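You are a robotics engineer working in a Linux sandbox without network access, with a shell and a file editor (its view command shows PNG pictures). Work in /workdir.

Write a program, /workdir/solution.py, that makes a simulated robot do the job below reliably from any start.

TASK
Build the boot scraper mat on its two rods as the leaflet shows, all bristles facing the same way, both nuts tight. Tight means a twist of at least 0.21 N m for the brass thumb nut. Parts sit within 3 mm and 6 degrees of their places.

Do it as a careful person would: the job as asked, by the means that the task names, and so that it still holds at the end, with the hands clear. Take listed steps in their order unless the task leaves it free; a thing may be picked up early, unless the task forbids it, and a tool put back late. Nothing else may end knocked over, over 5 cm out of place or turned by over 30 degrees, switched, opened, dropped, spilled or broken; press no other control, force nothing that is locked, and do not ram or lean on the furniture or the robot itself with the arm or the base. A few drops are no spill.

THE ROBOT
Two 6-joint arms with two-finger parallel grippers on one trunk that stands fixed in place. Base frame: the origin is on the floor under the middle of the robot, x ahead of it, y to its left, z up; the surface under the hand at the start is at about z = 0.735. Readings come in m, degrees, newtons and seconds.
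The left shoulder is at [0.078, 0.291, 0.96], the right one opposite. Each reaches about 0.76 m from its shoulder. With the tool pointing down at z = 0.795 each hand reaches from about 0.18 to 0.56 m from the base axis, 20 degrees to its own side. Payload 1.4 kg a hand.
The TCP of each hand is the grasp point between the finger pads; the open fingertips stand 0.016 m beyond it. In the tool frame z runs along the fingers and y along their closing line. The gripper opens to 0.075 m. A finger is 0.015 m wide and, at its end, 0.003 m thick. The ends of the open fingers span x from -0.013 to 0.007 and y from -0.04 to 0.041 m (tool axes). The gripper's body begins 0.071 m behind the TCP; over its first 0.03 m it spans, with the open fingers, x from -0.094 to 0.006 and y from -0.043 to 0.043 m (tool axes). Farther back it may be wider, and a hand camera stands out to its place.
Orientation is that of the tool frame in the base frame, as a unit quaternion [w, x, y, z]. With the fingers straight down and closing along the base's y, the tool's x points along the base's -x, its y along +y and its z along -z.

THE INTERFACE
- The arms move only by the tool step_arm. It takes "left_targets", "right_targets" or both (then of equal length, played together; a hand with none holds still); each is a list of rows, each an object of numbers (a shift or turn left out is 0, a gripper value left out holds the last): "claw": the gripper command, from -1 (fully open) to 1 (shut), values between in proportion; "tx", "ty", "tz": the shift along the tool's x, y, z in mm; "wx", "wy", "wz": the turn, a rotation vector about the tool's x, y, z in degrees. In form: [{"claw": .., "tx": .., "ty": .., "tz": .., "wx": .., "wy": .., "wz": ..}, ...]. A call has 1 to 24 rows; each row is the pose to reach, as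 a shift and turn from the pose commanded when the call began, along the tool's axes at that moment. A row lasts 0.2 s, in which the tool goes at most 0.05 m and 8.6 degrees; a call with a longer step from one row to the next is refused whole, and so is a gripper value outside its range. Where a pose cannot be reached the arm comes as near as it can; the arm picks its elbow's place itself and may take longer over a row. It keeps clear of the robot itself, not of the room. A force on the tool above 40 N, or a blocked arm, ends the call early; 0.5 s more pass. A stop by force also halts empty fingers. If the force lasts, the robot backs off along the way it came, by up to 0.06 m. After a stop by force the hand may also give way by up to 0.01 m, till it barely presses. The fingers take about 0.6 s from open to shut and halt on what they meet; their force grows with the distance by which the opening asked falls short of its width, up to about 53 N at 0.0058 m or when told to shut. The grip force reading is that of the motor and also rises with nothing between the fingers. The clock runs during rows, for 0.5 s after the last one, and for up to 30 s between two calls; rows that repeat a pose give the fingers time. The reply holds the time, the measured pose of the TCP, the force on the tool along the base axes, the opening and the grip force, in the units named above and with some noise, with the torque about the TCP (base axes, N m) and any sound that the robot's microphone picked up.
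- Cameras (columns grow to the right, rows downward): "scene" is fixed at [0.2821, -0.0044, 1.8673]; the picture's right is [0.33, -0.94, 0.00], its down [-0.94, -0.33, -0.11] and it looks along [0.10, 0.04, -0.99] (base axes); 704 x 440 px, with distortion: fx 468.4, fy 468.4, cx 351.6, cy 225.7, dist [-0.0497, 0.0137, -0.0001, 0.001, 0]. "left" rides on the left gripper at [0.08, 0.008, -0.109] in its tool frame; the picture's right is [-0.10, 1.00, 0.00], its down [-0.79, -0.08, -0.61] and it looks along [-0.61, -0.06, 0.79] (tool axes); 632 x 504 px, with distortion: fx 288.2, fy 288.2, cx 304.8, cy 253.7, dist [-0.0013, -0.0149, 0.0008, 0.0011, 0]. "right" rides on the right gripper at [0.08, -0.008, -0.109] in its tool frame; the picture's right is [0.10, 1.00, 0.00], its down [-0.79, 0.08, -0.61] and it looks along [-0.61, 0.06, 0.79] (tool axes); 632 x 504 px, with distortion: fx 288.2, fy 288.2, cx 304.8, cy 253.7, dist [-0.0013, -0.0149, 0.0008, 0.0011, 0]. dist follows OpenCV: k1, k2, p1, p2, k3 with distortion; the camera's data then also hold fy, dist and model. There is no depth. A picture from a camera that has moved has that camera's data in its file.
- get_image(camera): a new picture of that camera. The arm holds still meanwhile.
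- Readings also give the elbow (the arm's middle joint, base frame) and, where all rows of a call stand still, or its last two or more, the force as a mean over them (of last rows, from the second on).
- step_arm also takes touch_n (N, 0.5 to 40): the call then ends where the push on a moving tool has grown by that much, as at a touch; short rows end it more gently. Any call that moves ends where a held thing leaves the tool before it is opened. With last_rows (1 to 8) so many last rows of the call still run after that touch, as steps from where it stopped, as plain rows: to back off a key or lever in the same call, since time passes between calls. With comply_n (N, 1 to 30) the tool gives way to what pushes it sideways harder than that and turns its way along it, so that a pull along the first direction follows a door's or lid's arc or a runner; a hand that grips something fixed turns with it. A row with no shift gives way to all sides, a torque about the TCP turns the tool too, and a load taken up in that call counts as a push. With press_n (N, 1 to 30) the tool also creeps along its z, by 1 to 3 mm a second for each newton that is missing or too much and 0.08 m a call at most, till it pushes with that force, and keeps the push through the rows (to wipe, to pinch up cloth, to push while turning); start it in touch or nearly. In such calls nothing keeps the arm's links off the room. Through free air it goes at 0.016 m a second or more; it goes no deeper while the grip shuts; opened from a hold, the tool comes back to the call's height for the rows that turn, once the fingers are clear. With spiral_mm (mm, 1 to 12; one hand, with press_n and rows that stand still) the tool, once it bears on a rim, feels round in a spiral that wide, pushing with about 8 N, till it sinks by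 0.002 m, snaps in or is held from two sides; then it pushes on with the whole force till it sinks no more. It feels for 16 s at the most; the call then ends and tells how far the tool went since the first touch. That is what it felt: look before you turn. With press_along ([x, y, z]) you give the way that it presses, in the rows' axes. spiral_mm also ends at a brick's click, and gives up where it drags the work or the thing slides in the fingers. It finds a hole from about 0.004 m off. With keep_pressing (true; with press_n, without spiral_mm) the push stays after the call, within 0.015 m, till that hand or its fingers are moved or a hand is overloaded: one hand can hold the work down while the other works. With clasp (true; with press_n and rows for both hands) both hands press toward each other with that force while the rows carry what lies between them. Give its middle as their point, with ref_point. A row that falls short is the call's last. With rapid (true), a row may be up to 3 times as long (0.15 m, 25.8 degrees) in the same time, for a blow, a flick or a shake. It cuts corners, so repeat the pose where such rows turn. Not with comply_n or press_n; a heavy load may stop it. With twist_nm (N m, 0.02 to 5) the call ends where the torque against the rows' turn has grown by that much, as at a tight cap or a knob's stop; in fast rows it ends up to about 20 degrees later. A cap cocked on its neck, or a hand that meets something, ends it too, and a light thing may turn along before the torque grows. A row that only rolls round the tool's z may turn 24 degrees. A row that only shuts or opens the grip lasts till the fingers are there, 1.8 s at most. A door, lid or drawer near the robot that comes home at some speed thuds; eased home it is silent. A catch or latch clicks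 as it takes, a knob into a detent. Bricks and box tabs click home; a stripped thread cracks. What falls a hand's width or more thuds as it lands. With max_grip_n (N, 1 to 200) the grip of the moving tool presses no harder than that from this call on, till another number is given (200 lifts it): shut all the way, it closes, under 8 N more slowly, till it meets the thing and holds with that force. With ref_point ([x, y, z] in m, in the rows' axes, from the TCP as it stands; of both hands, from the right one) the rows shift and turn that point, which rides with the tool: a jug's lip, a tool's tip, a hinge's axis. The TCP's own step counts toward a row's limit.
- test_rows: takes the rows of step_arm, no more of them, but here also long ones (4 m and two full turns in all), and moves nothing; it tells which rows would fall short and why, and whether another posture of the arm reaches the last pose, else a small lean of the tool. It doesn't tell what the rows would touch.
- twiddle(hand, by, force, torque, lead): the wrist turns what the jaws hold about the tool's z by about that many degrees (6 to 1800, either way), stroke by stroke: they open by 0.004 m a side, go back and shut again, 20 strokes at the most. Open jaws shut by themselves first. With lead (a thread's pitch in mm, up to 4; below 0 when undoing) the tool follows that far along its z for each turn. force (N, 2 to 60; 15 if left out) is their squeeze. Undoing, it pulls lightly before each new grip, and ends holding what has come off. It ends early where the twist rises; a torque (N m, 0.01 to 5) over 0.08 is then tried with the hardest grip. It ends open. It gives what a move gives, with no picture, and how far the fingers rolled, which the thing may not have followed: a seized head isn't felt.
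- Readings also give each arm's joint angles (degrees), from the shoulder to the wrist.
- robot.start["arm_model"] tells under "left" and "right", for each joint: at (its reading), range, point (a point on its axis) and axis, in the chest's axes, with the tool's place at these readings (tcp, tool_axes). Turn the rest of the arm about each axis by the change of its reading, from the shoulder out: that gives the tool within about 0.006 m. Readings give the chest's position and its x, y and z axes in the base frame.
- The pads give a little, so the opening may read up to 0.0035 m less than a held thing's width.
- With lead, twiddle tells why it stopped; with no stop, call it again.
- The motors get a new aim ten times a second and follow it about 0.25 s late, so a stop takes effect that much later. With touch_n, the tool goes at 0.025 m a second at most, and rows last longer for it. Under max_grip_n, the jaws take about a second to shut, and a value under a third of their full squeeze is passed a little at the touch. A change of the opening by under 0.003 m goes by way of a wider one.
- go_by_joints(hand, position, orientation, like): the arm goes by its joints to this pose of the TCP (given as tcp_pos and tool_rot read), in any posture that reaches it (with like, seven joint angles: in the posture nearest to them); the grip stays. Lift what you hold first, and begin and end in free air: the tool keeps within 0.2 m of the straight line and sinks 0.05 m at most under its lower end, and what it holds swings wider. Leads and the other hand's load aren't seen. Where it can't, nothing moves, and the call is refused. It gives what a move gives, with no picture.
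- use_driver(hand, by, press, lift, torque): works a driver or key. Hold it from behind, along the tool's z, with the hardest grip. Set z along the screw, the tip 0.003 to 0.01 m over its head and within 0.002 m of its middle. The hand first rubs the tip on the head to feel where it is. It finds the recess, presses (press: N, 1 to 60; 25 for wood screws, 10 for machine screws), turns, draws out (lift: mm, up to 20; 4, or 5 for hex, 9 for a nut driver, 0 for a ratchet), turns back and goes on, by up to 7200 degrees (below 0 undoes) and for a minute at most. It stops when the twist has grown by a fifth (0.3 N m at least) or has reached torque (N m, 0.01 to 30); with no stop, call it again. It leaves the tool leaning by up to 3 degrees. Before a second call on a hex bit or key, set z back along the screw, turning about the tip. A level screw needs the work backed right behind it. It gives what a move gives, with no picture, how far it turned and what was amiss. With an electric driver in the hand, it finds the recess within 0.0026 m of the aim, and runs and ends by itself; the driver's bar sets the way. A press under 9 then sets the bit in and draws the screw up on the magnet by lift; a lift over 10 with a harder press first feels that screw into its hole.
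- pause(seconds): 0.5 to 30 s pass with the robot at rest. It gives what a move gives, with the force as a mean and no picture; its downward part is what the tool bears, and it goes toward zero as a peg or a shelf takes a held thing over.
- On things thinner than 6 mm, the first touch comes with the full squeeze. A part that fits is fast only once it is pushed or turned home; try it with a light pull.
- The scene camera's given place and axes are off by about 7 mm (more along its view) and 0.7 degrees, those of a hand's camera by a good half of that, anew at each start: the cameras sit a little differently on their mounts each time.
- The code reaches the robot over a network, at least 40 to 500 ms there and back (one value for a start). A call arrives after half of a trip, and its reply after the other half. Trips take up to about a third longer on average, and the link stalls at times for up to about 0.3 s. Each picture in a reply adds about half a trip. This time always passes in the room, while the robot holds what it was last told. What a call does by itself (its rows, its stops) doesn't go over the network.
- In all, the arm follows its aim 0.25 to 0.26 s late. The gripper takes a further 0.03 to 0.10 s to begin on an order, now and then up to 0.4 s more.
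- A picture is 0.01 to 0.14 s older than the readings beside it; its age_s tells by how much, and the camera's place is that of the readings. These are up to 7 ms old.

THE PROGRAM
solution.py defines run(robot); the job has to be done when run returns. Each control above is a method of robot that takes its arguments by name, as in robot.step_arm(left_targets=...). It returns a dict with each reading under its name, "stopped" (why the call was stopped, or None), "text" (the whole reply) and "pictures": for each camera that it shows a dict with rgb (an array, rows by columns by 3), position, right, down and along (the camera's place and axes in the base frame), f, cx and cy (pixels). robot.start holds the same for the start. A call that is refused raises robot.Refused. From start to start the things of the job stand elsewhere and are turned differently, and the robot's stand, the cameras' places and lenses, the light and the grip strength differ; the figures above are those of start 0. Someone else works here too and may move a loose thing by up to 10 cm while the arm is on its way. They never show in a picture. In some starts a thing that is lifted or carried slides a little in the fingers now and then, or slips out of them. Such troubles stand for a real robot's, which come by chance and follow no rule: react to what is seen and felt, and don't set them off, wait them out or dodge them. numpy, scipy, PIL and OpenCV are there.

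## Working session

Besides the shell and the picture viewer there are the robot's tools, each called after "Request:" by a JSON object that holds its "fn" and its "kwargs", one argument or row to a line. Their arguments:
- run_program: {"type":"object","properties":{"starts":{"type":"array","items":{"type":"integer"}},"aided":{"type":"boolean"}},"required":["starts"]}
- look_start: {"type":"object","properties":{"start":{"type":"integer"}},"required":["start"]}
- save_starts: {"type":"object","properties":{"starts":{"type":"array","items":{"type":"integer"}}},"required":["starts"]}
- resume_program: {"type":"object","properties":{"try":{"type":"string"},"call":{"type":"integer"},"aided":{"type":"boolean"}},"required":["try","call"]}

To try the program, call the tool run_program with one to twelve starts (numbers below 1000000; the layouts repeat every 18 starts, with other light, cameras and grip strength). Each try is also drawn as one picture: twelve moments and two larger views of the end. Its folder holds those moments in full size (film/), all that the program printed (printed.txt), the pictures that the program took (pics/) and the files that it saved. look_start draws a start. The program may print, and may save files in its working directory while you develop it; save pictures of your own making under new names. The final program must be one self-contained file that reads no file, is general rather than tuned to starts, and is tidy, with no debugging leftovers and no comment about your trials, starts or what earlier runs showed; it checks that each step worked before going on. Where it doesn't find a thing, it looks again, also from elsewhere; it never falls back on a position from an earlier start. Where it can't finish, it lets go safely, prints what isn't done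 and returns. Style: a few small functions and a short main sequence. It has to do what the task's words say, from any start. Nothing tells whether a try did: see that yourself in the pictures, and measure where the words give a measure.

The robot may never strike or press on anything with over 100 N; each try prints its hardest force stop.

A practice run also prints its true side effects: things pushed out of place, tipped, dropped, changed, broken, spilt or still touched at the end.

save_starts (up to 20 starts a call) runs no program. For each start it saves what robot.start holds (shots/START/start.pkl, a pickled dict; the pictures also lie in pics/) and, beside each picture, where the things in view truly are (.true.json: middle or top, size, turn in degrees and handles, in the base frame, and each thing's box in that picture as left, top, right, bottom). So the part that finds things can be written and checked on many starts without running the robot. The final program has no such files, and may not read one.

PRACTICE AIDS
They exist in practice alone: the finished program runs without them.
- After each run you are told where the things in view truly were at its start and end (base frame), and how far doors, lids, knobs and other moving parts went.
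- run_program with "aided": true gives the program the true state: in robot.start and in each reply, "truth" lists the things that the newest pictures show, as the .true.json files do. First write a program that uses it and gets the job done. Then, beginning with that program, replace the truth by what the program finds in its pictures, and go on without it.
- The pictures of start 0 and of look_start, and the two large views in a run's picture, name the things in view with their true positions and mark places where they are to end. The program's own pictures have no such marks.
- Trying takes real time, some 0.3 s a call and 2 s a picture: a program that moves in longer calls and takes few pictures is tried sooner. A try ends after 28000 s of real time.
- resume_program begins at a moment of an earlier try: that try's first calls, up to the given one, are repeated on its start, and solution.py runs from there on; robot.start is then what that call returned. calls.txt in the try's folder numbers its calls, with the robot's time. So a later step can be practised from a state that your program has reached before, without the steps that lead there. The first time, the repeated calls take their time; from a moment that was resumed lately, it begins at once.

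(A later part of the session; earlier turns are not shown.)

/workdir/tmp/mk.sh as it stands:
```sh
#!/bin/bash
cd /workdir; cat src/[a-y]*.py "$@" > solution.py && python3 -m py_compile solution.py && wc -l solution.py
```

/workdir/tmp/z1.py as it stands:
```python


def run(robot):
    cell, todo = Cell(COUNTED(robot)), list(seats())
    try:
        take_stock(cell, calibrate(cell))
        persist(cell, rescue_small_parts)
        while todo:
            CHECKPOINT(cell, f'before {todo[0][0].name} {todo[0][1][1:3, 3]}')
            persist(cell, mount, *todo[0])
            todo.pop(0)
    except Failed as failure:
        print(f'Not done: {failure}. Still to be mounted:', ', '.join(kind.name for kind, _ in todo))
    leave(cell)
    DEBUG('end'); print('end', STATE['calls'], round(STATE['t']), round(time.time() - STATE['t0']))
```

Request:
{"fn": "resume_program", "kwargs": {
  "try": "021_start61",
  "call": 48
}}

```text
start 61: the program ran to its end; ended at 200 s after 34 calls; force stops 0; side effects: none; picture: runs/024_start61/film.png
truly, at the start (base frame, m): coir bristle bar middle [0.342, 0.124, 0.758], turned 0.0 degrees; black spacer middle [0.244, -0.154, 0.755], turned -6.0 degrees; black spacer middle [0.181, -0.154, 0.755], turned -38.0 degrees; dark wooden slat middle [0.341, -0.295, 0.756], turned 0.0 degrees; black spacer middle [0.29, -0.151, 0.755], turned -168.0 degrees; black spacer middle [0.431, -0.115, 0.755], turned 78.0 degrees; coir bristle bar middle [0.342, 0.201, 0.758], turned 0.0 degrees; black spacer middle [0.246, -0.1, 0.755], turned 160.0 degrees; black spacer middle [0.208, -0.236, 0.755], turned 136.0 degrees; dark wooden slat middle [0.341, -0.365, 0.756], turned 0.0 degrees; black spacer middle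 [0.287, -0.053, 0.755], turned -112.0 degrees; black spacer middle [0.177, -0.078, 0.755], turned -157.0 degrees; coir bristle bar middle [0.313, 0.328, 0.756], turned 155.0 degrees; dark wooden slat middle [0.341, -0.435, 0.756], turned 0.0 degrees; wide washer middle [0.222, 0.057, 0.76], turned 90.0 degrees; wide washer middle [0.287, 0.057, 0.76], turned 90.0 degrees
truly, at the end (base frame, m): coir bristle bar middle [0.342, 0.124, 0.758], turned 0.0 degrees; black spacer middle [0.244, -0.154, 0.755], turned -6.0 degrees; black spacer middle [0.181, -0.154, 0.755], turned -38.0 degrees; dark wooden slat middle [0.341, -0.295, 0.756], turned 0.0 degrees; black spacer middle [0.29, -0.151, 0.755], turned -168.0 degrees; black spacer middle [0.241, -0.015, 0.755], turned -162.0 degrees; coir bristle bar middle [0.342, 0.201, 0.758], turned 0.0 degrees; black spacer middle [0.246, -0.1, 0.755], turned 160.0 degrees; black spacer middle [0.208, -0.236, 0.755], turned 136.0 degrees; dark wooden slat middle [0.341, -0.365, 0.756], turned 0.0 degrees; black spacer middle [0.277, -0.057, 0.755], turned 139.0 degrees; black spacer middle [0.177, -0.078, 0.755], turned -157.0 degrees; coir bristle bar middle [0.313, 0.328, 0.756], turned 155.0 degrees; dark wooden slat middle [0.341, -0.435, 0.756], turned 0.0 degrees; wide washer middle [0.222, 0.057, 0.76], turned 90.0 degrees; wide washer middle [0.287, 0.057, 0.76], turned 90.0 degrees
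[ 4.2  0.  -0.4  0.2  0.7 -0. ]
[-98.5  32.3   0.    0.    0.  -74.1] [-97.9  32.    1.2  -0.1  -0.  -74.1]
[-1.3 -0.  -2.8  0.1 -0.1 -0.4]
[-101.1   28.8    0.    -0.    -0.  -110.9] [-101.    32.     1.6    0.2    0.3 -110.9]
end 82 200 114
```

```bash
cd /workdir && tmp/mk.sh tmp/z1.py && rm -rf src_run025 && cp -r src src_run025 && df -h /workdir | tail -1
```

```text
2116 solution.py
/dev/vda        252G   13G   69G  15% /
```

Request:
{"fn": "run_program", "kwargs": {
  "starts": [72,73,76,77,81,83,84,85,86,87]
}}

```text
start 72: the program ran to its end; ended at 2207 s after 1052 calls; force stops 0; side effects: none; picture: runs/025_start72/film.png
truly, at the start (base frame, m): coir bristle bar middle [0.441, 0.174, 0.758], turned 0.0 degrees; black spacer middle [0.369, -0.096, 0.755], turned -55.0 degrees; black spacer middle [0.405, -0.018, 0.755], turned 128.0 degrees; dark wooden slat middle [0.442, -0.245, 0.756], turned 0.0 degrees; black spacer middle [0.319, -0.116, 0.755], turned 42.0 degrees; black spacer middle [0.278, -0.261, 0.755], turned -95.0 degrees; coir bristle bar middle [0.441, 0.251, 0.758], turned 0.0 degrees; black spacer middle [0.313, -0.051, 0.755], turned -15.0 degrees; black spacer middle [0.275, 0.071, 0.755], turned -69.0 degrees; dark wooden slat middle [0.442, -0.315, 0.756], turned 0.0 degrees; black spacer middle [0.536, 0.048, 0.755], turned 137.0 degrees; black spacer middle [0.281, 0.003, 0.755], turned 103.0 degrees; coir bristle bar middle [0.441, 0.328, 0.758], turned 0.0 degrees; dark wooden slat middle [0.447, -0.429, 0.756], turned 178.0 degrees; wide washer middle [0.321, 0.107, 0.76], turned 90.0 degrees; wide washer middle [0.386, 0.107, 0.76], turned 90.0 degrees
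truly, at the end (base frame, m): coir bristle bar middle [0.472, -0.035, 0.848], turned -90.0 degrees; black spacer middle [0.476, -0.13, 0.795], turned 4.0 degrees; dark wooden slat middle [0.477, -0.035, 0.812], turned 90.0 degrees; black spacer middle [0.477, -0.13, 0.829], turned 13.0 degrees; coir bristle bar middle [0.471, -0.035, 0.919], turned -90.0 degrees; dark wooden slat middle [0.476, -0.035, 0.939], turned -90.0 degrees; coir bristle bar middle [0.472, -0.035, 0.776], turned -90.0 degrees; dark wooden slat middle [0.477, -0.034, 0.883], turned -90.0 degrees; wide washer middle [0.477, -0.129, 0.949], turned -17.0 degrees; brass thumb nut middle [0.477, 0.06, 0.958], turned -24.0 degrees; brass thumb nut middle [0.476, -0.13, 0.958], turned 18.0 degrees
end 1052 2207 5907

start 73: the program ran to its end; ended at 2667 s after 1156 calls; force stops 0; side effects: none; picture: runs/025_start73/film.png
truly, at the start (base frame, m): coir bristle bar middle [0.441, 0.224, 0.758], turned 0.0 degrees; black spacer middle [0.428, -0.082, 0.755], turned 124.0 degrees; black spacer middle [0.278, 0.037, 0.755], turned -58.0 degrees; dark wooden slat middle [0.441, -0.195, 0.756], turned 0.0 degrees; black spacer middle [0.372, -0.136, 0.755], turned 100.0 degrees; black spacer middle [0.423, 0.09, 0.755], turned -126.0 degrees; coir bristle bar middle [0.441, 0.301, 0.758], turned 0.0 degrees; black spacer middle [0.539, 0.088, 0.755], turned 30.0 degrees; black spacer middle [0.31, 0.117, 0.755], turned -25.0 degrees; dark wooden slat middle [0.441, -0.265, 0.756], turned 0.0 degrees; black spacer middle [0.333, -0.03, 0.755], turned -18.0 degrees; black spacer middle [0.423, -0.029, 0.755], turned -57.0 degrees; coir bristle bar middle [0.43, 0.461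, 0.746], turned -172.0 degrees; dark wooden slat middle [0.454, -0.383, 0.756], turned 170.0 degrees; wide washer middle [0.322, 0.157, 0.76], turned 90.0 degrees; wide washer middle [0.387, 0.157, 0.76], turned 90.0 degrees
truly, at the end (base frame, m): coir bristle bar middle [0.472, 0.015, 0.776], turned -91.0 degrees; dark wooden slat middle [0.477, 0.016, 0.812], turned 90.0 degrees; coir bristle bar middle [0.472, 0.016, 0.848], turned -90.0 degrees; dark wooden slat middle [0.476, 0.015, 0.939], turned 90.0 degrees; coir bristle bar middle [0.472, 0.015, 0.919], turned -90.0 degrees; dark wooden slat middle [0.476, 0.015, 0.883], turned -90.0 degrees; wide washer middle [0.476, -0.079, 0.949], turned 36.0 degrees; wide washer middle [0.477, 0.11, 0.949], turned 79.0 degrees; brass thumb nut middle [0.476, -0.08, 0.958], turned -88.0 degrees; brass thumb nut middle [0.477, 0.11, 0.958], turned -172.0 degrees
667 1502 a bristle bar slipped out of the left hand
end 1156 2666 6267

start 76: the program ran to its end; ended at 2134 s after 1080 calls; force stops 0; side effects: none; picture: runs/025_start76/film.png
truly, at the start (base frame, m): coir bristle bar middle [0.441, 0.124, 0.758], turned 0.0 degrees; black spacer middle [0.278, -0.033, 0.755], turned 58.0 degrees; black spacer middle [0.427, 0.062, 0.755], turned 71.0 degrees; dark wooden slat middle [0.442, -0.295, 0.756], turned 0.0 degrees; black spacer middle [0.536, -0.113, 0.755], turned 142.0 degrees; black spacer middle [0.334, -0.015, 0.755], turned 82.0 degrees; coir bristle bar middle [0.441, 0.201, 0.758], turned 0.0 degrees; black spacer middle [0.446, -0.25, 0.755], turned 91.0 degrees; black spacer middle [0.526, -0.161, 0.755], turned 112.0 degrees; dark wooden slat middle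 [0.442, -0.365, 0.756], turned 0.0 degrees; black spacer middle [0.395, -0.087, 0.755], turned 63.0 degrees; black spacer middle [0.339, -0.156, 0.755], turned 143.0 degrees; coir bristle bar middle [0.441, 0.278, 0.758], turned 0.0 degrees; dark wooden slat middle [0.386, -0.511, 0.754], turned 40.0 degrees; wide washer middle [0.321, 0.057, 0.76], turned 90.0 degrees; wide washer middle [0.386, 0.057, 0.76], turned 90.0 degrees
truly, at the end (base frame, m): coir bristle bar middle [0.472, -0.084, 0.848], turned -90.0 degrees; black spacer middle [0.476, -0.18, 0.9], turned -15.0 degrees; black spacer middle [0.477, 0.01, 0.829], turned 72.0 degrees; dark wooden slat middle [0.477, -0.084, 0.883], turned 90.0 degrees; black spacer middle [0.477, 0.01, 0.795], turned 131.0 degrees; black spacer middle [0.476, -0.179, 0.866], turned 31.0 degrees; coir bristle bar middle [0.471, -0.084, 0.919], turned -90.0 degrees; black spacer middle [0.476, -0.179, 0.795], turned 44.0 degrees; black spacer middle [0.477, 0.01, 0.9], turned -120.0 degrees; dark wooden slat middle [0.477, -0.084, 0.812], turned 90.0 degrees; black spacer middle [0.476, -0.18, 0.829], turned 2.0 degrees; black spacer middle [0.477, 0.01, 0.866], turned -129.0 degrees; coir bristle bar middle [0.472, -0.085, 0.776], turned -90.0 degrees; dark wooden slat middle [0.477, -0.086, 0.939], turned -90.0 degrees; wide washer middle [0.477, -0.179, 0.949], turned 55.0 degrees; brass thumb nut middle [0.477, 0.01, 0.958], turned -67.0 degrees
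38 102 a spacer is not where it was
191 368 the bristle bar does not go onto its rod
end 1080 2134 5658

start 77: the program ran to its end; ended at 2158 s after 1171 calls; force stops 0; side effects: none; picture: runs/025_start77/film.png
truly, at the start (base frame, m): coir bristle bar middle [0.441, 0.024, 0.758], turned 0.0 degrees; black spacer middle [0.534, -0.206, 0.755], turned -36.0 degrees; black spacer middle [0.286, -0.126, 0.755], turned -150.0 degrees; dark wooden slat middle [0.441, -0.395, 0.756], turned 0.0 degrees; black spacer middle [0.281, -0.046, 0.755], turned -151.0 degrees; black spacer middle [0.521, -0.133, 0.755], turned -89.0 degrees; coir bristle bar middle [0.441, 0.101, 0.758], turned 0.0 degrees; black spacer middle [0.425, -0.285, 0.755], turned -74.0 degrees; black spacer middle [0.401, -0.106, 0.755], turned -158.0 degrees; dark wooden slat middle [0.441, -0.465, 0.756], turned 0.0 degrees; black spacer middle [0.279, -0.198, 0.755], turned -174.0 degrees; black spacer middle [0.325, -0.246, 0.755], turned 99.0 degrees; coir bristle bar middle [0.441, 0.178, 0.758], turned 0.0 degrees; dark wooden slat middle [0.441, -0.535, 0.756], turned 0.0 degrees; wide washer middle [0.321, -0.043, 0.76], turned 90.0 degrees; wide washer middle [0.386, -0.043, 0.76], turned 90.0 degrees
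truly, at the end (base frame, m): coir bristle bar middle [0.471, -0.185, 0.776], turned -90.0 degrees; black spacer middle [0.476, -0.281, 0.867], turned 95.0 degrees; dark wooden slat middle [0.476, -0.185, 0.94], turned -90.0 degrees; black spacer middle [0.476, -0.28, 0.795], turned -117.0 degrees; coir bristle bar middle [0.471, -0.185, 0.92], turned -90.0 degrees; dark wooden slat middle [0.476, -0.185, 0.884], turned -90.0 degrees; black spacer middle [0.476, -0.281, 0.901], turned 105.0 degrees; coir bristle bar middle [0.471, -0.185, 0.848], turned -90.0 degrees; dark wooden slat middle [0.476, -0.186, 0.812], turned 90.0 degrees; wide washer middle [0.475, -0.28, 0.95], turned -34.0 degrees; brass thumb nut middle [0.476, -0.28, 0.958], turned 50.0 degrees; brass thumb nut middle [0.476, -0.09, 0.958], turned 146.0 degrees
95 211 no free way for the left arm
end 1171 2158 5296

start 81: the program ran to its end; ended at 2397 s after 1117 calls; force stops 0; side effects: none; picture: runs/025_start81/film.png
truly, at the start (base frame, m): coir bristle bar middle [0.491, 0.174, 0.758], turned 0.0 degrees; black spacer middle [0.329, 0.046, 0.755], turned -61.0 degrees; black spacer middle [0.396, 0.058, 0.755], turned 20.0 degrees; dark wooden slat middle [0.492, -0.245, 0.756], turned 0.0 degrees; black spacer middle [0.332, -0.088, 0.755], turned -159.0 degrees; black spacer middle [0.34, -0.024, 0.755], turned -5.0 degrees; coir bristle bar middle [0.491, 0.251, 0.758], turned 0.0 degrees; black spacer middle [0.471, -0.172, 0.755], turned -160.0 degrees; black spacer middle [0.591, -0.028, 0.755], turned -156.0 degrees; dark wooden slat middle [0.492, -0.315, 0.756], turned 0.0 degrees; black spacer middle [0.341, -0.177, 0.755], turned 11.0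 degrees; black spacer middle [0.446, -0.003, 0.755], turned 53.0 degrees; coir bristle bar middle [0.451, 0.366, 0.758], turned -179.0 degrees; dark wooden slat middle [0.488, -0.465, 0.753], turned 129.0 degrees; wide washer middle [0.371, 0.107, 0.76], turned 90.0 degrees; wide washer middle [0.436, 0.107, 0.76], turned 90.0 degrees
truly, at the end (base frame, m): coir bristle bar middle [0.522, -0.036, 0.776], turned -90.0 degrees; black spacer middle [0.526, -0.131, 0.829], turned 2.0 degrees; dark wooden slat middle [0.527, -0.036, 0.94], turned -91.0 degrees; black spacer middle [0.526, -0.13, 0.867], turned -56.0 degrees; coir bristle bar middle [0.522, -0.035, 0.848], turned -90.0 degrees; dark wooden slat middle [0.526, -0.035, 0.812], turned 90.0 degrees; black spacer middle [0.526, -0.13, 0.795], turned 13.0 degrees; coir bristle bar middle [0.522, -0.036, 0.92], turned -91.0 degrees; dark wooden slat middle [0.527, -0.035, 0.884], turned -90.0 degrees; wide washer middle [0.526, -0.13, 0.949], turned 91.0 degrees; wide washer middle [0.527, 0.059, 0.949], turned 141.0 degrees; brass thumb nut middle [0.526, -0.13, 0.958], turned -155.0 degrees; brass thumb nut middle [0.527, 0.06, 0.958], turned -56.0 degrees
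end 1117 2397 5439

start 83: the program ran to its end; ended at 2329 s after 1167 calls; force stops 0; side effects: none; picture: runs/025_start83/film.png
truly, at the start (base frame, m): coir bristle bar middle [0.442, 0.224, 0.758], turned 0.0 degrees; black spacer middle [0.328, -0.001, 0.755], turned -112.0 degrees; black spacer middle [0.403, 0.057, 0.755], turned -91.0 degrees; dark wooden slat middle [0.442, -0.195, 0.756], turned 0.0 degrees; black spacer middle [0.43, -0.022, 0.755], turned 176.0 degrees; black spacer middle [0.279, 0.168, 0.755], turned -17.0 degrees; coir bristle bar middle [0.442, 0.301, 0.758], turned 0.0 degrees; black spacer middle [0.275, 0.278, 0.755], turned -173.0 degrees; black spacer middle [0.525, 0.062, 0.755], turned 95.0 degrees; dark wooden slat middle [0.442, -0.265, 0.756], turned 0.0 degrees; black spacer middle [0.43, -0.075, 0.755], turned -95.0 degrees; black spacer middle [0.525, -0.08, 0.755], turned 17.0 degrees; coir bristle bar middle [0.528, 0.383, 0.758], turned 173.0 degrees; dark wooden slat middle [0.408, -0.414, 0.753], turned 29.0 degrees; wide washer middle [0.322, 0.157, 0.76], turned 90.0 degrees; wide washer middle [0.387, 0.157, 0.76], turned 90.0 degrees
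truly, at the end (base frame, m): coir bristle bar middle [0.471, 0.014, 0.848], turned -90.0 degrees; dark wooden slat middle [0.476, 0.014, 0.883], turned 90.0 degrees; coir bristle bar middle [0.472, 0.014, 0.776], turned -90.0 degrees; dark wooden slat middle [0.477, 0.016, 0.812], turned 90.0 degrees; coir bristle bar middle [0.472, 0.014, 0.919], turned -90.0 degrees; dark wooden slat middle [0.476, 0.014, 0.939], turned 90.0 degrees; wide washer middle [0.476, -0.08, 0.949], turned 85.0 degrees; brass thumb nut middle [0.476, -0.08, 0.958], turned -137.0 degrees; brass thumb nut middle [0.477, 0.11, 0.958], turned -109.0 degrees
290 624 a spacer is not where it was
end 1167 2329 5728

start 84: the program ran to its end; ended at 2947 s after 1271 calls; force stops 0; side effects: none; picture: runs/025_start84/film.png
truly, at the start (base frame, m): coir bristle bar middle [0.391, 0.074, 0.758], turned 0.0 degrees; black spacer middle [0.235, -0.061, 0.755], turned -144.0 degrees; black spacer middle [0.485, -0.077, 0.755], turned 111.0 degrees; dark wooden slat middle [0.392, -0.345, 0.756], turned 0.0 degrees; black spacer middle [0.313, -0.068, 0.755], turned 145.0 degrees; black spacer middle [0.477, -0.191, 0.755], turned 179.0 degrees; coir bristle bar middle [0.391, 0.151, 0.758], turned 0.0 degrees; black spacer middle [0.338, -0.173, 0.755], turned -49.0 degrees; black spacer middle [0.228, 0.083, 0.755], turned 176.0 degrees; dark wooden slat middle [0.392, -0.415, 0.756], turned 0.0 degrees; black spacer middle [0.277, -0.209, 0.755], turned -24.0 degrees; black spacer middle [0.226, -0.414, 0.755], turned 4.0 degrees; coir bristle bar middle [0.424, 0.244, 0.758], turned 173.0 degrees; dark wooden slat middle [0.376, -0.579, 0.752], turned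 31.0 degrees; wide washer middle [0.271, 0.007, 0.76], turned 90.0 degrees; wide washer middle [0.336, 0.007, 0.76], turned 90.0 degrees
truly, at the end (base frame, m): coir bristle bar middle [0.422, -0.134, 0.776], turned -90.0 degrees; black spacer middle [0.426, -0.229, 0.866], turned 121.0 degrees; black spacer middle [0.426, -0.229, 0.829], turned 84.0 degrees; dark wooden slat middle [0.427, -0.134, 0.812], turned -90.0 degrees; black spacer middle [0.427, -0.229, 0.795], turned 101.0 degrees; coir bristle bar middle [0.422, -0.134, 0.848], turned -90.0 degrees; black spacer middle [0.427, -0.039, 0.795], turned 10.0 degrees; black spacer middle [0.426, -0.04, 0.9], turned -148.0 degrees; dark wooden slat middle [0.426, -0.134, 0.883], turned -90.0 degrees; black spacer middle [0.426, -0.039, 0.866], turned 38.0 degrees; black spacer middle [0.426, -0.229, 0.9], turned 117.0 degrees; coir bristle bar middle [0.421, -0.134, 0.919], turned -90.0 degrees; dark wooden slat middle [0.427, -0.135, 0.939], turned 90.0 degrees; wide washer middle [0.426, -0.23, 0.949], turned -20.0 degrees; brass thumb nut middle [0.426, -0.229, 0.958], turned 179.0 degrees; brass thumb nut middle [0.427, -0.039, 0.958], turned 131.0 degrees
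53 160 a spacer slipped out of the right hand
89 260 a spacer is not where it was
380 907 a bristle bar slipped out of the right hand
419 1025 a bristle bar slipped out of the right hand
725 1658 a bristle bar slipped out of the left hand
777 1794 no free way for the left arm
end 1271 2947 6707

start 85: the program ran to its end; ended at 2941 s after 1216 calls; force stops 0; side effects: none; picture: runs/025_start85/film.png
truly, at the start (base frame, m): coir bristle bar middle [0.392, 0.124, 0.758], turned 0.0 degrees; black spacer middle [0.229, 0.14, 0.755], turned -74.0 degrees; black spacer middle [0.231, -0.213, 0.755], turned 99.0 degrees; dark wooden slat middle [0.392, -0.295, 0.756], turned 0.0 degrees; black spacer middle [0.379, -0.143, 0.755], turned 58.0 degrees; black spacer middle [0.394, -0.251, 0.755], turned -79.0 degrees; coir bristle bar middle [0.392, 0.201, 0.758], turned 0.0 degrees; black spacer middle [0.248, -0.115, 0.755], turned 108.0 degrees; black spacer middle [0.491, -0.061, 0.755], turned 39.0 degrees; dark wooden slat middle [0.392, -0.365, 0.756], turned 0.0 degrees; black spacer middle [0.479, -0.222, 0.755], turned 81.0 degrees; black spacer middle [0.313, -0.11, 0.755], turned -152.0 degrees; coir bristle bar middle [0.427, 0.294, 0.758], turned -4.0 degrees; dark wooden slat middle [0.414, -0.525, 0.751], turned 22.0 degrees; wide washer middle [0.272, 0.057, 0.76], turned 90.0 degrees; wide washer middle [0.337, 0.057, 0.76], turned 90.0 degrees
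truly, at the end (base frame, m): coir bristle bar middle [0.422, -0.085, 0.92], turned -90.0 degrees; black spacer middle [0.427, -0.18, 0.901], turned -131.0 degrees; dark wooden slat middle [0.427, -0.084, 0.884], turned 90.0 degrees; black spacer middle [0.427, -0.18, 0.795], turned -123.0 degrees; coir bristle bar middle [0.421, -0.085, 0.776], turned -90.0 degrees; black spacer middle [0.427, -0.18, 0.867], turned 38.0 degrees; dark wooden slat middle [0.427, -0.084, 0.812], turned 90.0 degrees; coir bristle bar middle [0.422, -0.086, 0.848], turned -90.0 degrees; dark wooden slat middle [0.427, -0.086, 0.94], turned -90.0 degrees; wide washer middle [0.524, -0.11, 0.748], turned 164.0 degrees; wide washer middle [0.427, 0.01, 0.95], turned 46.0 degrees; brass thumb nut middle [0.279, -0.054, 0.755], turned 7.0 degrees; brass thumb nut middle [0.336, 0.008, 0.755], turned 90.0 degrees
502 1022 a spacer is not where it was
537 1111 a spacer is not where it was
565 1172 no spacer is seen
599 1272 a spacer is not where it was
631 1353 a spacer is not where it was
666 1436 a spacer is not where it was
701 1522 a spacer is not where it was
939 2045 a washer slipped out of the right hand
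970 2111 no washer is seen
998 2200 no washer is seen
1025 2284 no washer is seen
1051 2373 no washer is seen
1078 2462 no washer is seen
1107 2556 no washer is seen
1134 2646 no washer is seen
1161 2733 no washer is seen
1189 2822 no washer is seen
1215 2906 no washer is seen
Not done: no washer is seen. Still to be mounted: washer, nut, nut
end 1216 2941 4903

start 86: the program ran to its end; ended at 2487 s after 1185 calls; force stops 0; side effects: none; picture: runs/025_start86/film.png
truly, at the start (base frame, m): coir bristle bar middle [0.441, 0.174, 0.758], turned 0.0 degrees; black spacer middle [0.539, 0.118, 0.755], turned -25.0 degrees; black spacer middle [0.345, 0.003, 0.755], turned 62.0 degrees; dark wooden slat middle [0.442, -0.245, 0.756], turned 0.0 degrees; black spacer middle [0.274, 0.16, 0.755], turned 99.0 degrees; black spacer middle [0.426, -0.131, 0.755], turned 24.0 degrees; coir bristle bar middle [0.414, 0.251, 0.758], turned -174.0 degrees; black spacer middle [0.523, -0.107, 0.755], turned 58.0 degrees; black spacer middle [0.527, 0.01, 0.755], turned -145.0 degrees; dark wooden slat middle [0.442, -0.315, 0.756], turned 0.0 degrees; black spacer middle [0.416, 0.025, 0.755], turned -139.0 degrees; black spacer middle [0.347, 0.056, 0.755], turned 126.0 degrees; coir bristle bar middle [0.441, 0.328, 0.758], turned 0.0 degrees; dark wooden slat middle [0.477, -0.45, 0.754], turned 23.0 degrees; wide washer middle [0.322, 0.107, 0.76], turned 90.0 degrees; wide washer middle [0.387, 0.107, 0.76], turned 90.0 degrees
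truly, at the end (base frame, m): coir bristle bar middle [0.472, -0.035, 0.776], turned -90.0 degrees; dark wooden slat middle [0.477, -0.035, 0.812], turned 90.0 degrees; black spacer middle [0.476, -0.13, 0.9], turned 9.0 degrees; black spacer middle [0.476, -0.13, 0.867], turned 52.0 degrees; coir bristle bar middle [0.472, -0.034, 0.919], turned -91.0 degrees; dark wooden slat middle [0.476, -0.035, 0.883], turned 90.0 degrees; black spacer middle [0.476, -0.13, 0.795], turned -124.0 degrees; black spacer middle [0.476, -0.13, 0.829], turned 95.0 degrees; coir bristle bar middle [0.472, -0.034, 0.848], turned -90.0 degrees; dark wooden slat middle [0.476, -0.036, 0.939], turned -90.0 degrees; wide washer middle [0.476, -0.13, 0.949], turned -17.0 degrees; wide washer middle [0.477, 0.059, 0.949], turned 58.0 degrees; brass thumb nut middle [0.476, -0.13, 0.958], turned -54.0 degrees; brass thumb nut middle [0.477, 0.06, 0.958], turned 22.0 degrees
62 170 a spacer is not where it was
218 510 a spacer slipped out of the right hand
end 1185 2486 5910

start 87: the program ran to its end; ended at 2996 s after 1806 calls; force stops 0; side effects: none; picture: runs/025_start87/film.png
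truly, at the start (base frame, m): coir bristle bar middle [0.492, 0.024, 0.758], turned 0.0 degrees; black spacer middle [0.328, 0.085, 0.755], turned -150.0 degrees; black spacer middle [0.581, -0.314, 0.755], turned -55.0 degrees; dark wooden slat middle [0.492, -0.395, 0.756], turned 0.0 degrees; black spacer middle [0.577, -0.127, 0.755], turned -16.0 degrees; black spacer middle [0.329, -0.031, 0.755], turned 155.0 degrees; coir bristle bar middle [0.492, 0.101, 0.758], turned 0.0 degrees; black spacer middle [0.33, -0.098, 0.755], turned 149.0 degrees; black spacer middle [0.331, -0.274, 0.755], turned -139.0 degrees; dark wooden slat middle [0.492, -0.465, 0.756], turned 0.0 degrees; black spacer middle [0.323, -0.371, 0.755], turned -50.0 degrees; black spacer middle [0.387, -0.103, 0.755], turned 171.0 degrees; coir bristle bar middle [0.452, 0.255, 0.751], turned -9.0 degrees; dark wooden slat middle [0.492, -0.535, 0.756], turned 0.0 degrees; wide washer middle [0.372, -0.043, 0.76], turned 90.0 degrees; wide washer middle [0.437, -0.043, 0.76], turned 90.0 degrees
truly, at the end (base frame, m): coir bristle bar middle [0.521, -0.185, 0.847], turned -90.0 degrees; black spacer middle [0.526, -0.09, 0.9], turned -172.0 degrees; dark wooden slat middle [0.525, -0.186, 0.812], turned -90.0 degrees; black spacer middle [0.526, -0.09, 0.795], turned -51.0 degrees; black spacer middle [0.525, -0.28, 0.866], turned 95.0 degrees; coir bristle bar middle [0.521, -0.184, 0.776], turned -90.0 degrees; black spacer middle [0.526, -0.09, 0.866], turned 88.0 degrees; black spacer middle [0.525, -0.28, 0.829], turned 171.0 degrees; dark wooden slat middle [0.525, -0.185, 0.883], turned -90.0 degrees; black spacer middle [0.525, -0.28, 0.9], turned -99.0 degrees; black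 spacer middle [0.525, -0.28, 0.795], turned 57.0 degrees; coir bristle bar middle [0.521, -0.185, 0.919], turned -90.0 degrees; dark wooden slat middle [0.525, -0.185, 0.939], turned 90.0 degrees; wide washer middle [0.525, -0.28, 0.949], turned -35.0 degrees; wide washer middle [0.526, -0.091, 0.949], turned 110.0 degrees; brass thumb nut middle [0.525, -0.28, 0.958], turned -133.0 degrees
71 167 no free way for the left arm
718 1263 the bristle bar does not go onto its rod
923 1610 the washer does not go onto its rod
926 1617 no free way for the right arm
926 1617 no free way for the right arm
979 1682 the washer does not go onto its rod
981 1690 no free way for the right arm
981 1690 no free way for the right arm
1161 1895 the washer does not go onto its rod
1162 1899 a washer slipped out of the right hand
1295 2079 the washer does not go onto its rod
end 1806 2996 7719
```

```bash
cd /workdir; for d in runs/025_start*; do echo "== $d: $(grep -c 'tighten' $d/debug.txt) tighten; cracks: $(grep -ci crack $d/debug.txt); stops: $(grep -o 'stops so far: [0-9]*, the hardest at [0-9]* N' $d/debug.txt | tail -1)"; awk '/tighten/{s=s" "$NF} /seated nut/{print "   twists:" s " | " $0; s=""}' $d/debug.txt | cut -c1-230; done
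```

```text
== runs/025_start72: 34 tighten; cracks: 0; stops: 
   twists: 0.04 0.12 0.21 0.29 0.11 0.23 0.21 0.31 0.39 0.3 0.27 0.31 0.4 0.36 0.32 0.55 | [905 1870s c352] seated nut 0.3 0.72 0.63 [71.] [ 0.5  0.1  0.5 -1.  -0.6 -0. ]
   twists: 0.19 0.18 0.11 0.14 0.22 0.19 0.19 0.23 0.31 0.28 0.24 0.27 0.34 0.36 0.32 0.42 0.39 0.4 | [1051 2201s c368] seated nut 0.55 0.83 0.74 [68.] [-0.5  0.3  0.5 -0.1 -0.5 -0. ]
== runs/025_start73: 37 tighten; cracks: 0; stops: 
   twists: 0.31 0.2 0.27 0.17 0.3 0.34 0.21 0.23 0.29 0.31 0.32 0.33 0.34 0.41 0.41 | [1018 2324s c439] seated nut 0.37 0.82 0.79 [69.] [-0.   0.8  0.1 -1.  -0.9  0. ]
   twists: 0.13 0.12 0.13 0.16 0.18 0.25 0.23 0.23 0.2 0.24 0.24 0.29 0.33 0.29 0.27 0.28 0.22 0.36 0.33 0.35 0.43 0.38 | [1155 2661s c456] seated nut 0.75 0.85 0.81 [62.] [-0.7 -0.2  0.8  0.3 -0.8  0. ]
== runs/025_start76: 39 tighten; cracks: 0; stops: 
   twists: 0.09 0.1 0.19 0.15 0.17 0.29 0.17 0.23 0.23 0.25 0.25 0.29 0.35 0.4 0.32 0.34 0.37 0.51 | [939 1827s c390] seated nut 0.59 0.88 0.82 [67.] [-0.5  0.6  0.6 -0.  -1.4 -0. ]
   twists: -0.08 0.09 0.17 0.19 0.16 0.21 0.2 0.21 0.32 0.26 0.24 0.24 0.24 0.28 0.32 0.34 0.38 0.37 0.36 0.4 0.49 | [1079 2128s c407] seated nut 0.36 0.72 0.62 [68.] [-0.4 -0.6 -0.4  1.2 -0.5  0. ]
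== runs/025_start77: 15 tighten; cracks: 0; stops: 
   twists: 0.13 0.14 0.17 0.28 0.25 0.29 0.46 0.44 | [1046 1877s c375] seated nut 0.69 0.87 0.8 [65.] [-0.6 -0.2  1.1 -0.2 -0.6  0. ]
   twists: 0.22 0.17 0.17 0.18 0.28 0.49 0.47 | [1170 2154s c387] seated nut 0.76 0.85 0.81 [62.] [-0.5 -0.2  0.9  0.3 -0.8  0. ]
== runs/025_start81: 21 tighten; cracks: 0; stops: 
   twists: 0.11 0.11 0.15 0.32 0.22 0.16 0.22 0.25 0.31 0.38 0.42 0.55 | [971 2022s c353] seated nut 0.38 0.78 0.72 [70.] [-0.3  0.4  0.4 -0.4 -0.9  0. ]
   twists: 0.18 0.13 0.22 0.2 0.28 0.22 0.39 0.38 0.5 | [1115 2389s c375] seated nut 0.63 0.78 0.68 [62.] [-0.1 -0.2  2.   0.6 -0.   0. ]
== runs/025_start83: 41 tighten; cracks: 0; stops: 
   twists: 0.14 0.12 0.2 0.2 0.22 0.16 0.24 0.25 0.37 0.31 0.26 0.3 0.34 0.33 0.45 0.38 | [1019 2004s c381] seated nut 0.23 0.61 0.55 [69.] [ 0.1  0.3 -0.5 -0.4 -0.6  0. ]
   twists: 0.12 0.1 0.1 0.1 0.11 0.22 0.09 0.22 0.21 0.17 0.2 0.24 0.19 0.29 0.22 0.22 0.26 0.33 0.37 0.33 0.31 0.38 0.33 0.39 0.5 | [1166 2324s c398] seated nut 0.68 0.91 0.88 [62.] [-0.3  0.1  0.7  0.3 -0.3  0. ]
== runs/025_start84: 35 tighten; cracks: 0; stops: 
   twists: -0.07 0.34 0.17 0.18 0.16 0.23 0.24 0.24 0.37 0.25 0.28 0.34 0.36 0.24 0.4 0.35 0.37 0.42 | [1135 2608s c525] seated nut 0.29 0.74 0.65 [69.] [-0.   0.7  0.3 -1.5 -0.4  0. ]
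   twists: 0.11 0.15 0.13 0.16 0.18 0.25 0.22 0.23 0.21 0.26 0.24 0.36 0.3 0.29 0.44 0.35 0.36 | [1270 2942s c541] seated nut 0.39 0.7 0.68 [70.] [-0.1  0.   0.6  0.6 -0.2  0. ]
== runs/025_start85: 0 tighten; cracks: 0; stops: 
== runs/025_start86: 36 tighten; cracks: 0; stops: 
   twists: 0.14 0.23 0.18 0.18 0.2 0.19 0.24 0.27 0.3 0.24 0.3 0.29 0.32 0.31 0.44 0.35 0.39 | [1047 2171s c474] seated nut 0.54 0.81 0.76 [62.] [ 0.6  0.3 -0.6  0.1 -0.5  0. ]
   twists: 0.19 0.15 0.19 0.21 0.22 0.21 0.26 0.32 0.23 0.22 0.29 0.3 0.43 0.33 0.3 0.28 0.33 0.42 0.4 | [1184 2482s c494] seated nut 0.76 0.88 0.83 [62.] [-0.3  0.1  1.3  0.  -0.6  0. ]
== runs/025_start87: 44 tighten; cracks: 0; stops: 
   twists: 0.13 0.13 0.15 0.18 0.18 0.2 0.21 0.21 0.19 0.21 0.32 0.24 0.28 0.36 0.32 0.44 0.36 0.33 0.32 0.36 0.29 0.59 | [1619 2646s c609] seated nut 0.37 0.68 0.58 [68.] [-0.2 -0.   0.8 -0.3 -1.   0. ]
   twists: 0.09 0.18 0.15 0.12 0.15 0.19 0.31 0.21 0.21 0.2 0.29 0.26 0.27 0.3 0.31 0.35 0.42 0.33 0.35 0.42 0.32 0.46 | [1805 2992s c640] seated nut 0.48 0.72 0.66 [68.] [-0.5 -0.1  0.4 -0.  -1.3 -0. ]
```

View /workdir/runs/025_start85/film.png

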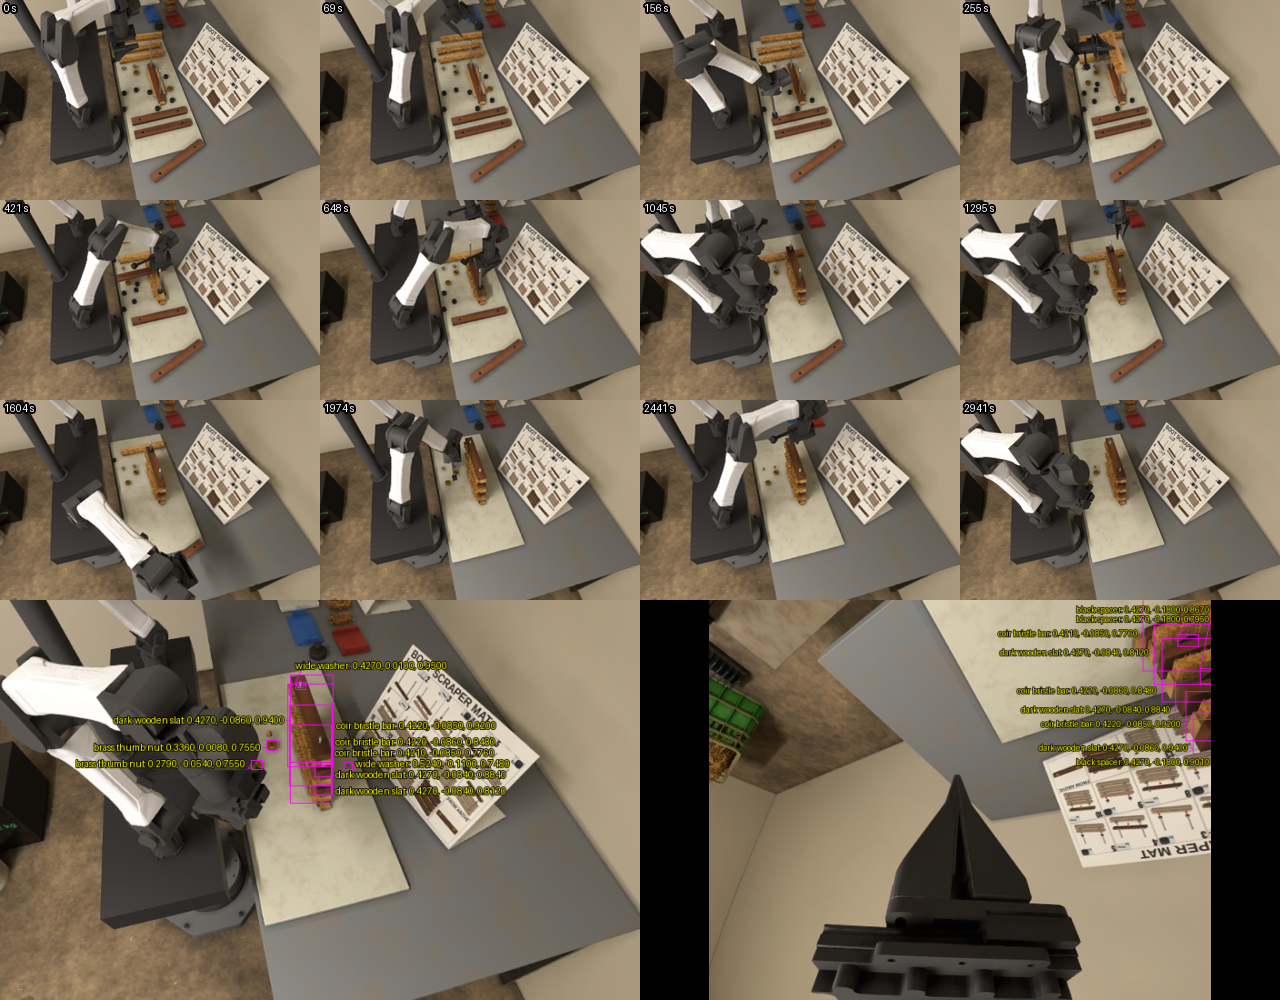

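```bash
cd /workdir && awk -F'[][ ]' '$2>=925 && $2<=972' runs/025_start85/debug.txt | grep -v "show\|fix" | cut -c1-210 | head -90
```

```text
[925 2011s c469]    send r 1 {'max_grip_n': 200} err [0.2 2.2 1.8] F [-0.1, 0.3, 0.2] M [-0.01, 0.01, 0.03] w 0.0401 
[926 2013s c469]    send r 7  err [ 2.6  2.7 -1.6] F [1.1, 0.9, -0.1] M [-0.03, -0.03, -0.01] w 0.0401 
[926 2013s c472] watch right 120 26 3.42 [ 0.01 -0.11  0.11] [ 40.   2.  28.  13.  20. -96.]
[927 2013s c472] anchor right [ 0.04 -0.    0.07 -0.07 -0.03  0.03] None
[928 2021s c472]    send r 18  err [ 1.4 -1.2 -3. ] F [2.0, 1.2, 0.5] M [-0.03, 0.04, -0.04] w 0.0401 
[929 2021s c472] seated washer 0.94 0.77 0.69 [39.] [-0.5  0.2 -0.2 -1.  -0.2 -0. ]
[930 2022s c472]    send l 1  err [1.4 0.6 2.7] F [0.1, 0.8, 0.7] M [0.0, 0.0, 0.03] w 0.0245 
[930 2022s c472] CHECKPOINT 930 before washer [-0.095  0.202]
[930 2022s c472] pick right washer 8.3 [-155.3  141.7   12.3    0.1   -0.1   -0. ] tool z [ 0.17  0.47 -0.86] 0.041999999999999996
[931 2024s c472]    send r 1  err [ 1.4 -1.1 -2.9] F [0.9, -0.2, 0.2] M [-0.01, 0.01, -0.04] w 0.042 
[932 2028s c473]    send l 15  err [ 0.9 -0.1 -2.9] F [-0.8, 0.1, -0.9] M [0.0, 0.0, 0.01] w 0.0245 
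[933 2032s c473]    send r 19  err [ 0.1 -0.3  2. ] F [-0.4, -0.8, -0.4] M [0.0, -0.01, -0.01] w 0.042 
[934 2034s c473]    send r 6  err [1.1 1.4 4.7] F [0.4, -0.9, 0.3] M [0.03, -0.04, 0.0] w 0.042 
[934 2034s c473]    settle [0.5 1.2 0.3] [-0.1  -0.19  0.18  0.13  0.13  0.11]
[935 2034s c473] lying washer 0.79 0.85 0.79 [60.] [ 0.3  1.3  0.7 -0.1  0.2 -0. ]
[936 2036s c473]    send r 6  err [2.  2.3 4.9] F [-0.1, -0.4, 0.1] M [0.01, 0.01, -0.03] w 0.042 
[936 2036s c473]    settle [0.5 0.1 0.5] [ 0.13 -0.16  0.14 -0.06 -0.21  0.12]
[936 2036s c473] at grasp [ 0.4  0.4  0.3  0.2 -0.  -0. ] dz -0.5
[937 2038s c473]    send r 1 {'max_grip_n': 200} err [1.6 2.  4.2] F [-0.2, -0.3, 0.5] M [-0.01, 0.0, 0.02] w 0.0228 
[937 2038s c473] closed washer 0.0228 50.9
[938 2040s c473]    send r 8  err [-1.  -3.4 -7.6] F [0.6, -0.3, -1.0] M [0.03, 0.02, -0.01] w 0.0228 
[939 2045s c473]    send r 24  err [87.8 43.1 89.6] F [-0.3, -0.5, -0.8] M [-0.01, -0.06, 0.01] w 0.0 stopped in row 18 (right hand): the held thing left the tool; the commanded pose is now the measured one hea
[939 2045s c473] FAILED a washer slipped out of the right hand
[940 2048s c473]    send r 14  err [ 3.2  3.4 -4. ] F [0.3, 0.7, -0.8] M [-0.01, 0.0, 0.01] w 0.0 
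[941 2048s c473] anchor right [ 0.07 -0.02  0.07 -0.06 -0.06  0.04] None
[942 2053s c473]    send r 16  err [3.6 0.1 1.3] F [0.9, -0.4, 0.8] M [-0.01, -0.01, 0.01] w 0.0 
[943 2059s c473]    send l 24  err [-3.2  3.3 -0.6] F [0.0, 1.3, -0.8] M [-0.02, 0.02, 0.05] w 0.0245 
[944 2060s c473]    send l 3  err [-1.3  4.3  0.9] F [-0.2, 2.0, -0.6] M [0.02, -0.01, 0.02] w 0.0245 
[946 2064s c474]    send l 10  err [ 1.8 -3.5  1.1] F [-0.2, -0.6, 1.2] M [-0.03, -0.02, 0.0] w 0.0245 
[948 2067s c475]    send l 10  err [-2.2 -1.8  4.9] F [-0.2, 0.6, -0.5] M [-0.01, -0.03, 0.03] w 0.0245 
[950 2071s c476]    send l 7  err [ 3.2  1.2 -3.1] F [0.3, 0.0, -0.1] M [-0.04, -0.01, -0.02] w 0.0245 
[952 2075s c477]    send l 12  err [ 2.2 -4.3 -2.9] F [0.7, -0.7, 0.0] M [0.01, 0.0, 0.01] w 0.0245 
[954 2078s c478]    send l 8  err [ 1.9 -3.2 -2.9] F [-0.4, -0.1, -0.1] M [0.0, 0.0, -0.01] w 0.0245 
[956 2084s c478]    send l 24  err [ 1.9  1.2 -5.1] F [-0.1, 0.0, -2.1] M [0.04, -0.02, 0.0] w 0.0245 
[957 2085s c478]    send l 1  err [ 1.4  0.7 -4.9] F [-0.2, 0.2, 0.5] M [-0.01, 0.07, 0.02] w 0.0245 
[958 2091s c478]    send r 24  err [-3.  -3.6 -2.5] F [-1.2, -2.0, -1.1] M [0.01, -0.01, 0.01] w 0.0 
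[959 2092s c478]    send r 1  err [-2.2 -2.2 -1.3] F [-1.2, 0.3, -0.3] M [-0.03, 0.02, -0.04] w 0.0 
[961 2096s c479]    send r 12  err [2.5 1.2 2.3] F [0.1, 0.2, 0.2] M [-0.01, 0.0, 0.02] w 0.0 
[963 2100s c480]    send r 12  err [-3.5  0.   0.9] F [-2.1, 0.3, -0.3] M [0.0, -0.02, -0.02] w 0.0 
[965 2104s c481]    send r 8  err [ 2.1  0.3 -6.4] F [-0.9, 0.0, -1.5] M [0.0, 0.01, 0.02] w 0.0 
[967 2107s c481]    send r 12  err [0.8 1.9 0.3] F [1.0, -0.1, 0.1] M [0.05, 0.01, -0.02] w 0.0 
[969 2111s c482]    send r 9  err [-4.3  1.6  0.1] F [-1.4, 1.2, 0.0] M [-0.03, 0.05, 0.03] w 0.0 
[970 2111s c484] nut 0.6 0.76 0.79 0.76 [62. 62. 62. 62.] [-147.6   31.2    0.3    0.1   -0.    -0. ]
[970 2111s c484] nut 0.68 0.75 0.85 0.83 [62. 62. 62. 45.] [-90.9  92.8   0.3   0.    0.    0. ]
[970 2111s c486] washer 0.22 0.75 0.41 0.4 [48. 48. 48. 48.] [-153.2  143.    12.     0.     0.    -0. ]
[970 2111s c487] washer 0.16 0.64 0.36 0.31 [48. 48. 48. 48.] [-90.4 142.1  12.1  -0.    0.   -0. ]
[970 2111s c488] washer 0.21 0.82 0.38 0.37 [48. 48. 48. 48.] [-150.2  142.6   12.    -0.    -0.1   -0. ]
[970 2111s c489] washer 0.17 0.72 0.35 0.33 [44. 48. 48. 48.] [-85.1 143.8  12.    0.    0.   -0. ]
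[970 2111s c489] washer 0.04 0.12 0.29 0.18 [37.  0.  0.  0.] [-195.1 -699.5  -12.     0.    -0.    -0. ]
[970 2111s c490] washer 0.06 0.4 0.21 0.19 [31. 41. 48. 48.] [-208.  -573.3  -11.6   -0.    -0.    -0. ]
[970 2111s c491] washer 0.11 0.67 0.28 0.22 [48. 48.  6.  0.] [-200.2  265.     0.     0.     0.    -0. ]
[970 2111s c492] washer 0.06 0.41 0.21 0.22 [48. 26. 10.  0.] [-179.2  404.3  -12.    -0.    -0.    -0. ]
[970 2111s c492] washer 0.07 0.68 0.2 0.17 [48. 48. 48. 48.] [ 113.4 -618.1  -12.2    0.     0.    -0. ]
[970 2111s c493] washer 0.31 0.69 0.54 0.47 [48. 48. 48.  0.] [243.7 646.7 -12.   -0.    0.1  -0. ]
[970 2111s c494] washer 0.15 0.59 0.37 0.28 [22. 48. 29. 16.] [ -85.1 -608.3  -12.     0.     0.    -0. ]
[970 2111s c495] washer 0.13 0.63 0.3 0.3 [48. 41.  0.  0.] [-205.   356.7    0.    -0.    -0.    -0. ]
[970 2111s c495] washer 0.08 0.44 0.26 0.23 [48. 48. 48.  0.] [-108.9  404.3  -12.    -0.     0.     0. ]
[970 2111s c496] washer 0.14 0.73 0.29 0.31 [16. 14.  7.  0.] [  -9.4 -134.7    0.1   -0.     0.     0. ]
[970 2111s c497] washer 0.15 0.71 0.31 0.31 [48. 48. 21.  7.] [-225.2 -591.1  -12.1   -0.    -0.    -0. ]
[970 2111s c498] washer 0.07 0.43 0.22 0.2 [48. 48. 48.  0.] [-60.1 404.2 -11.9   0.   -0.    0. ]
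[970 2111s c498] washer 0.11 0.66 0.29 0.24 [48. 48. 43.  0.] [-200.2  318.4    0.1    0.     0.    -0. ]
[970 2111s c499] washer 0.05 0.45 0.19 0.16 [48. 48. 48. 48.] [124.8 -84.2  -0.2   0.    0.   -0. ]
[970 2111s c500] washer 0.17 0.63 0.37 0.36 [30. 48. 48. 48.] [ 92.5 555.7 -11.8  -0.    0.    0. ]
[970 2111s c501] washer 0.09 0.51 0.25 0.23 [48. 48. 48. 10.] [228.4 441.7 -11.5   0.    0.    0. ]
[970 2111s c502] washer 0.06 0.48 0.21 0.2 [48. 48. 48. 48.] [114.8 484.3 -12.    0.    0.   -0. ]
[970 2111s c503] washer 0.17 0.67 0.38 0.29 [48. 48. 48. 24.] [ 238.8 -221.9  -12.     0.    -0.     0. ]
[970 2111s c503] washer 0.55 0.89 0.74 0.63 [17.  9. 12. 11.] [  10.9 -135.1   -0.     0.    -0.     0. ]
[970 2111s c504] washer 0.06 0.38 0.21 0.21 [48. 48. 48. 48.] [ 125.4 -325.8   -0.    -0.    -0.     0. ]
[970 2111s c505] washer 0.24 0.66 0.45 0.42 [16. 14. 11. 13.] [-24.1 -89.7   0.   -0.    0.    0. ]
[970 2111s c506] washer 0.2 0.65 0.42 0.34 [48. 48. 48. 13.] [190.2 -41.8 -12.   -0.    0.    0. ]
[970 2111s c507] washer 0.21 0.94 0.39 0.31 [38. 36. 38. 31.] [-135.3   42.5   -0.1   -0.    -0.    -0. ]
[970 2111s c507] washer 0.13 0.58 0.34 0.26 [48. 27.  0.  0.] [-101.2 -645.9  -12.     0.    -0.     0. ]
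[970 2111s c508] washer 0.02 0.29 0.11 0.1 [38. 48. 48. 48.] [ 142.5 -666.7  -12.1   -0.     0.     0. ]
[970 2111s c509] washer 0.07 0.47 0.24 0.19 [48. 38. 48. 48.] [ 132.8 -362.5    0.1    0.     0.    -0. ]
[970 2111s c510] washer 0.1 0.59 0.29 0.22 [48. 48. 48.  0.] [240.1 611.7 -11.7   0.    0.    0. ]
[970 2111s c511] washer 0.04 0.38 0.16 0.14 [48. 48. 48. 48.] [128.  202.5 -12.    0.    0.   -0. ]
[970 2111s c512] washer 0.07 0.47 0.22 0.2 [48. 48. 48. 48.] [-221.7 -535.   -11.7    0.1    0.     0. ]
[970 2111s c513] washer 0.15 0.65 0.34 0.3 [48. 48. 48.  6.] [161.8 544.3 -12.   -0.   -0.    0. ]
[970 2111s c513] washer 0.34 0.92 0.55 0.41 [13.  8.  0.  0.] [-92.2  92.1   0.2  -0.    0.   -0. ]
[970 2111s c514] washer 0.03 0.41 0.15 0.14 [48. 48. 48. 48.] [127.  -35.1 -12.    0.   -0.    0. ]
[970 2111s c515] washer 0.11 0.69 0.28 0.24 [35. 48. 48.  0.] [   4.7 -627.9  -12.     0.     0.    -0. ]
[970 2111s c516] washer 0.04 0.35 0.18 0.17 [48. 48. 48. 48.] [124.3 240.    0.1  -0.    0.   -0. ]
[970 2111s c517] washer 0.03 0.31 0.13 0.13 [48. 48. 48. 48.] [135.5 165.2 -12.1   0.    0.   -0. ]
[970 2111s c517] washer 0.08 0.44 0.24 0.23 [48. 48. 48.  0.] [  3.8 404.3 -11.8   0.    0.    0. ]
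[970 2111s c518] washer 0.09 0.4 0.26 0.27 [48. 48. 48. 48.] [ 133.8 -154.7  -11.8    0.    -0.    -0. ]
[970 2111s c519] washer 0.15 0.47 0.38 0.35 [48. 48. 48. 25.] [ 218.7 -164.4  -11.8   -0.     0.     0. ]
[970 2111s c520] washer 0.14 0.63 0.32 0.28 [48. 48. 48. 48.] [-199.9   81.1   -0.2    0.     0.     0. ]
[970 2111s c521] washer 0.16 0.64 0.38 0.28 [41. 48. 43. 48.] [ 211.8 -124.   -11.9    0.     0.     0. ]
[970 2111s c522] washer 0.13 0.5 0.32 0.3 [48. 48. 48. 41.] [199.7 -94.5 -12.1  -0.    0.    0. ]
[970 2111s c523] washer 0.17 0.72 0.37 0.28 [48. 48. 48.  0.] [155.5 561.7 -12.1   0.    0.    0. ]
```

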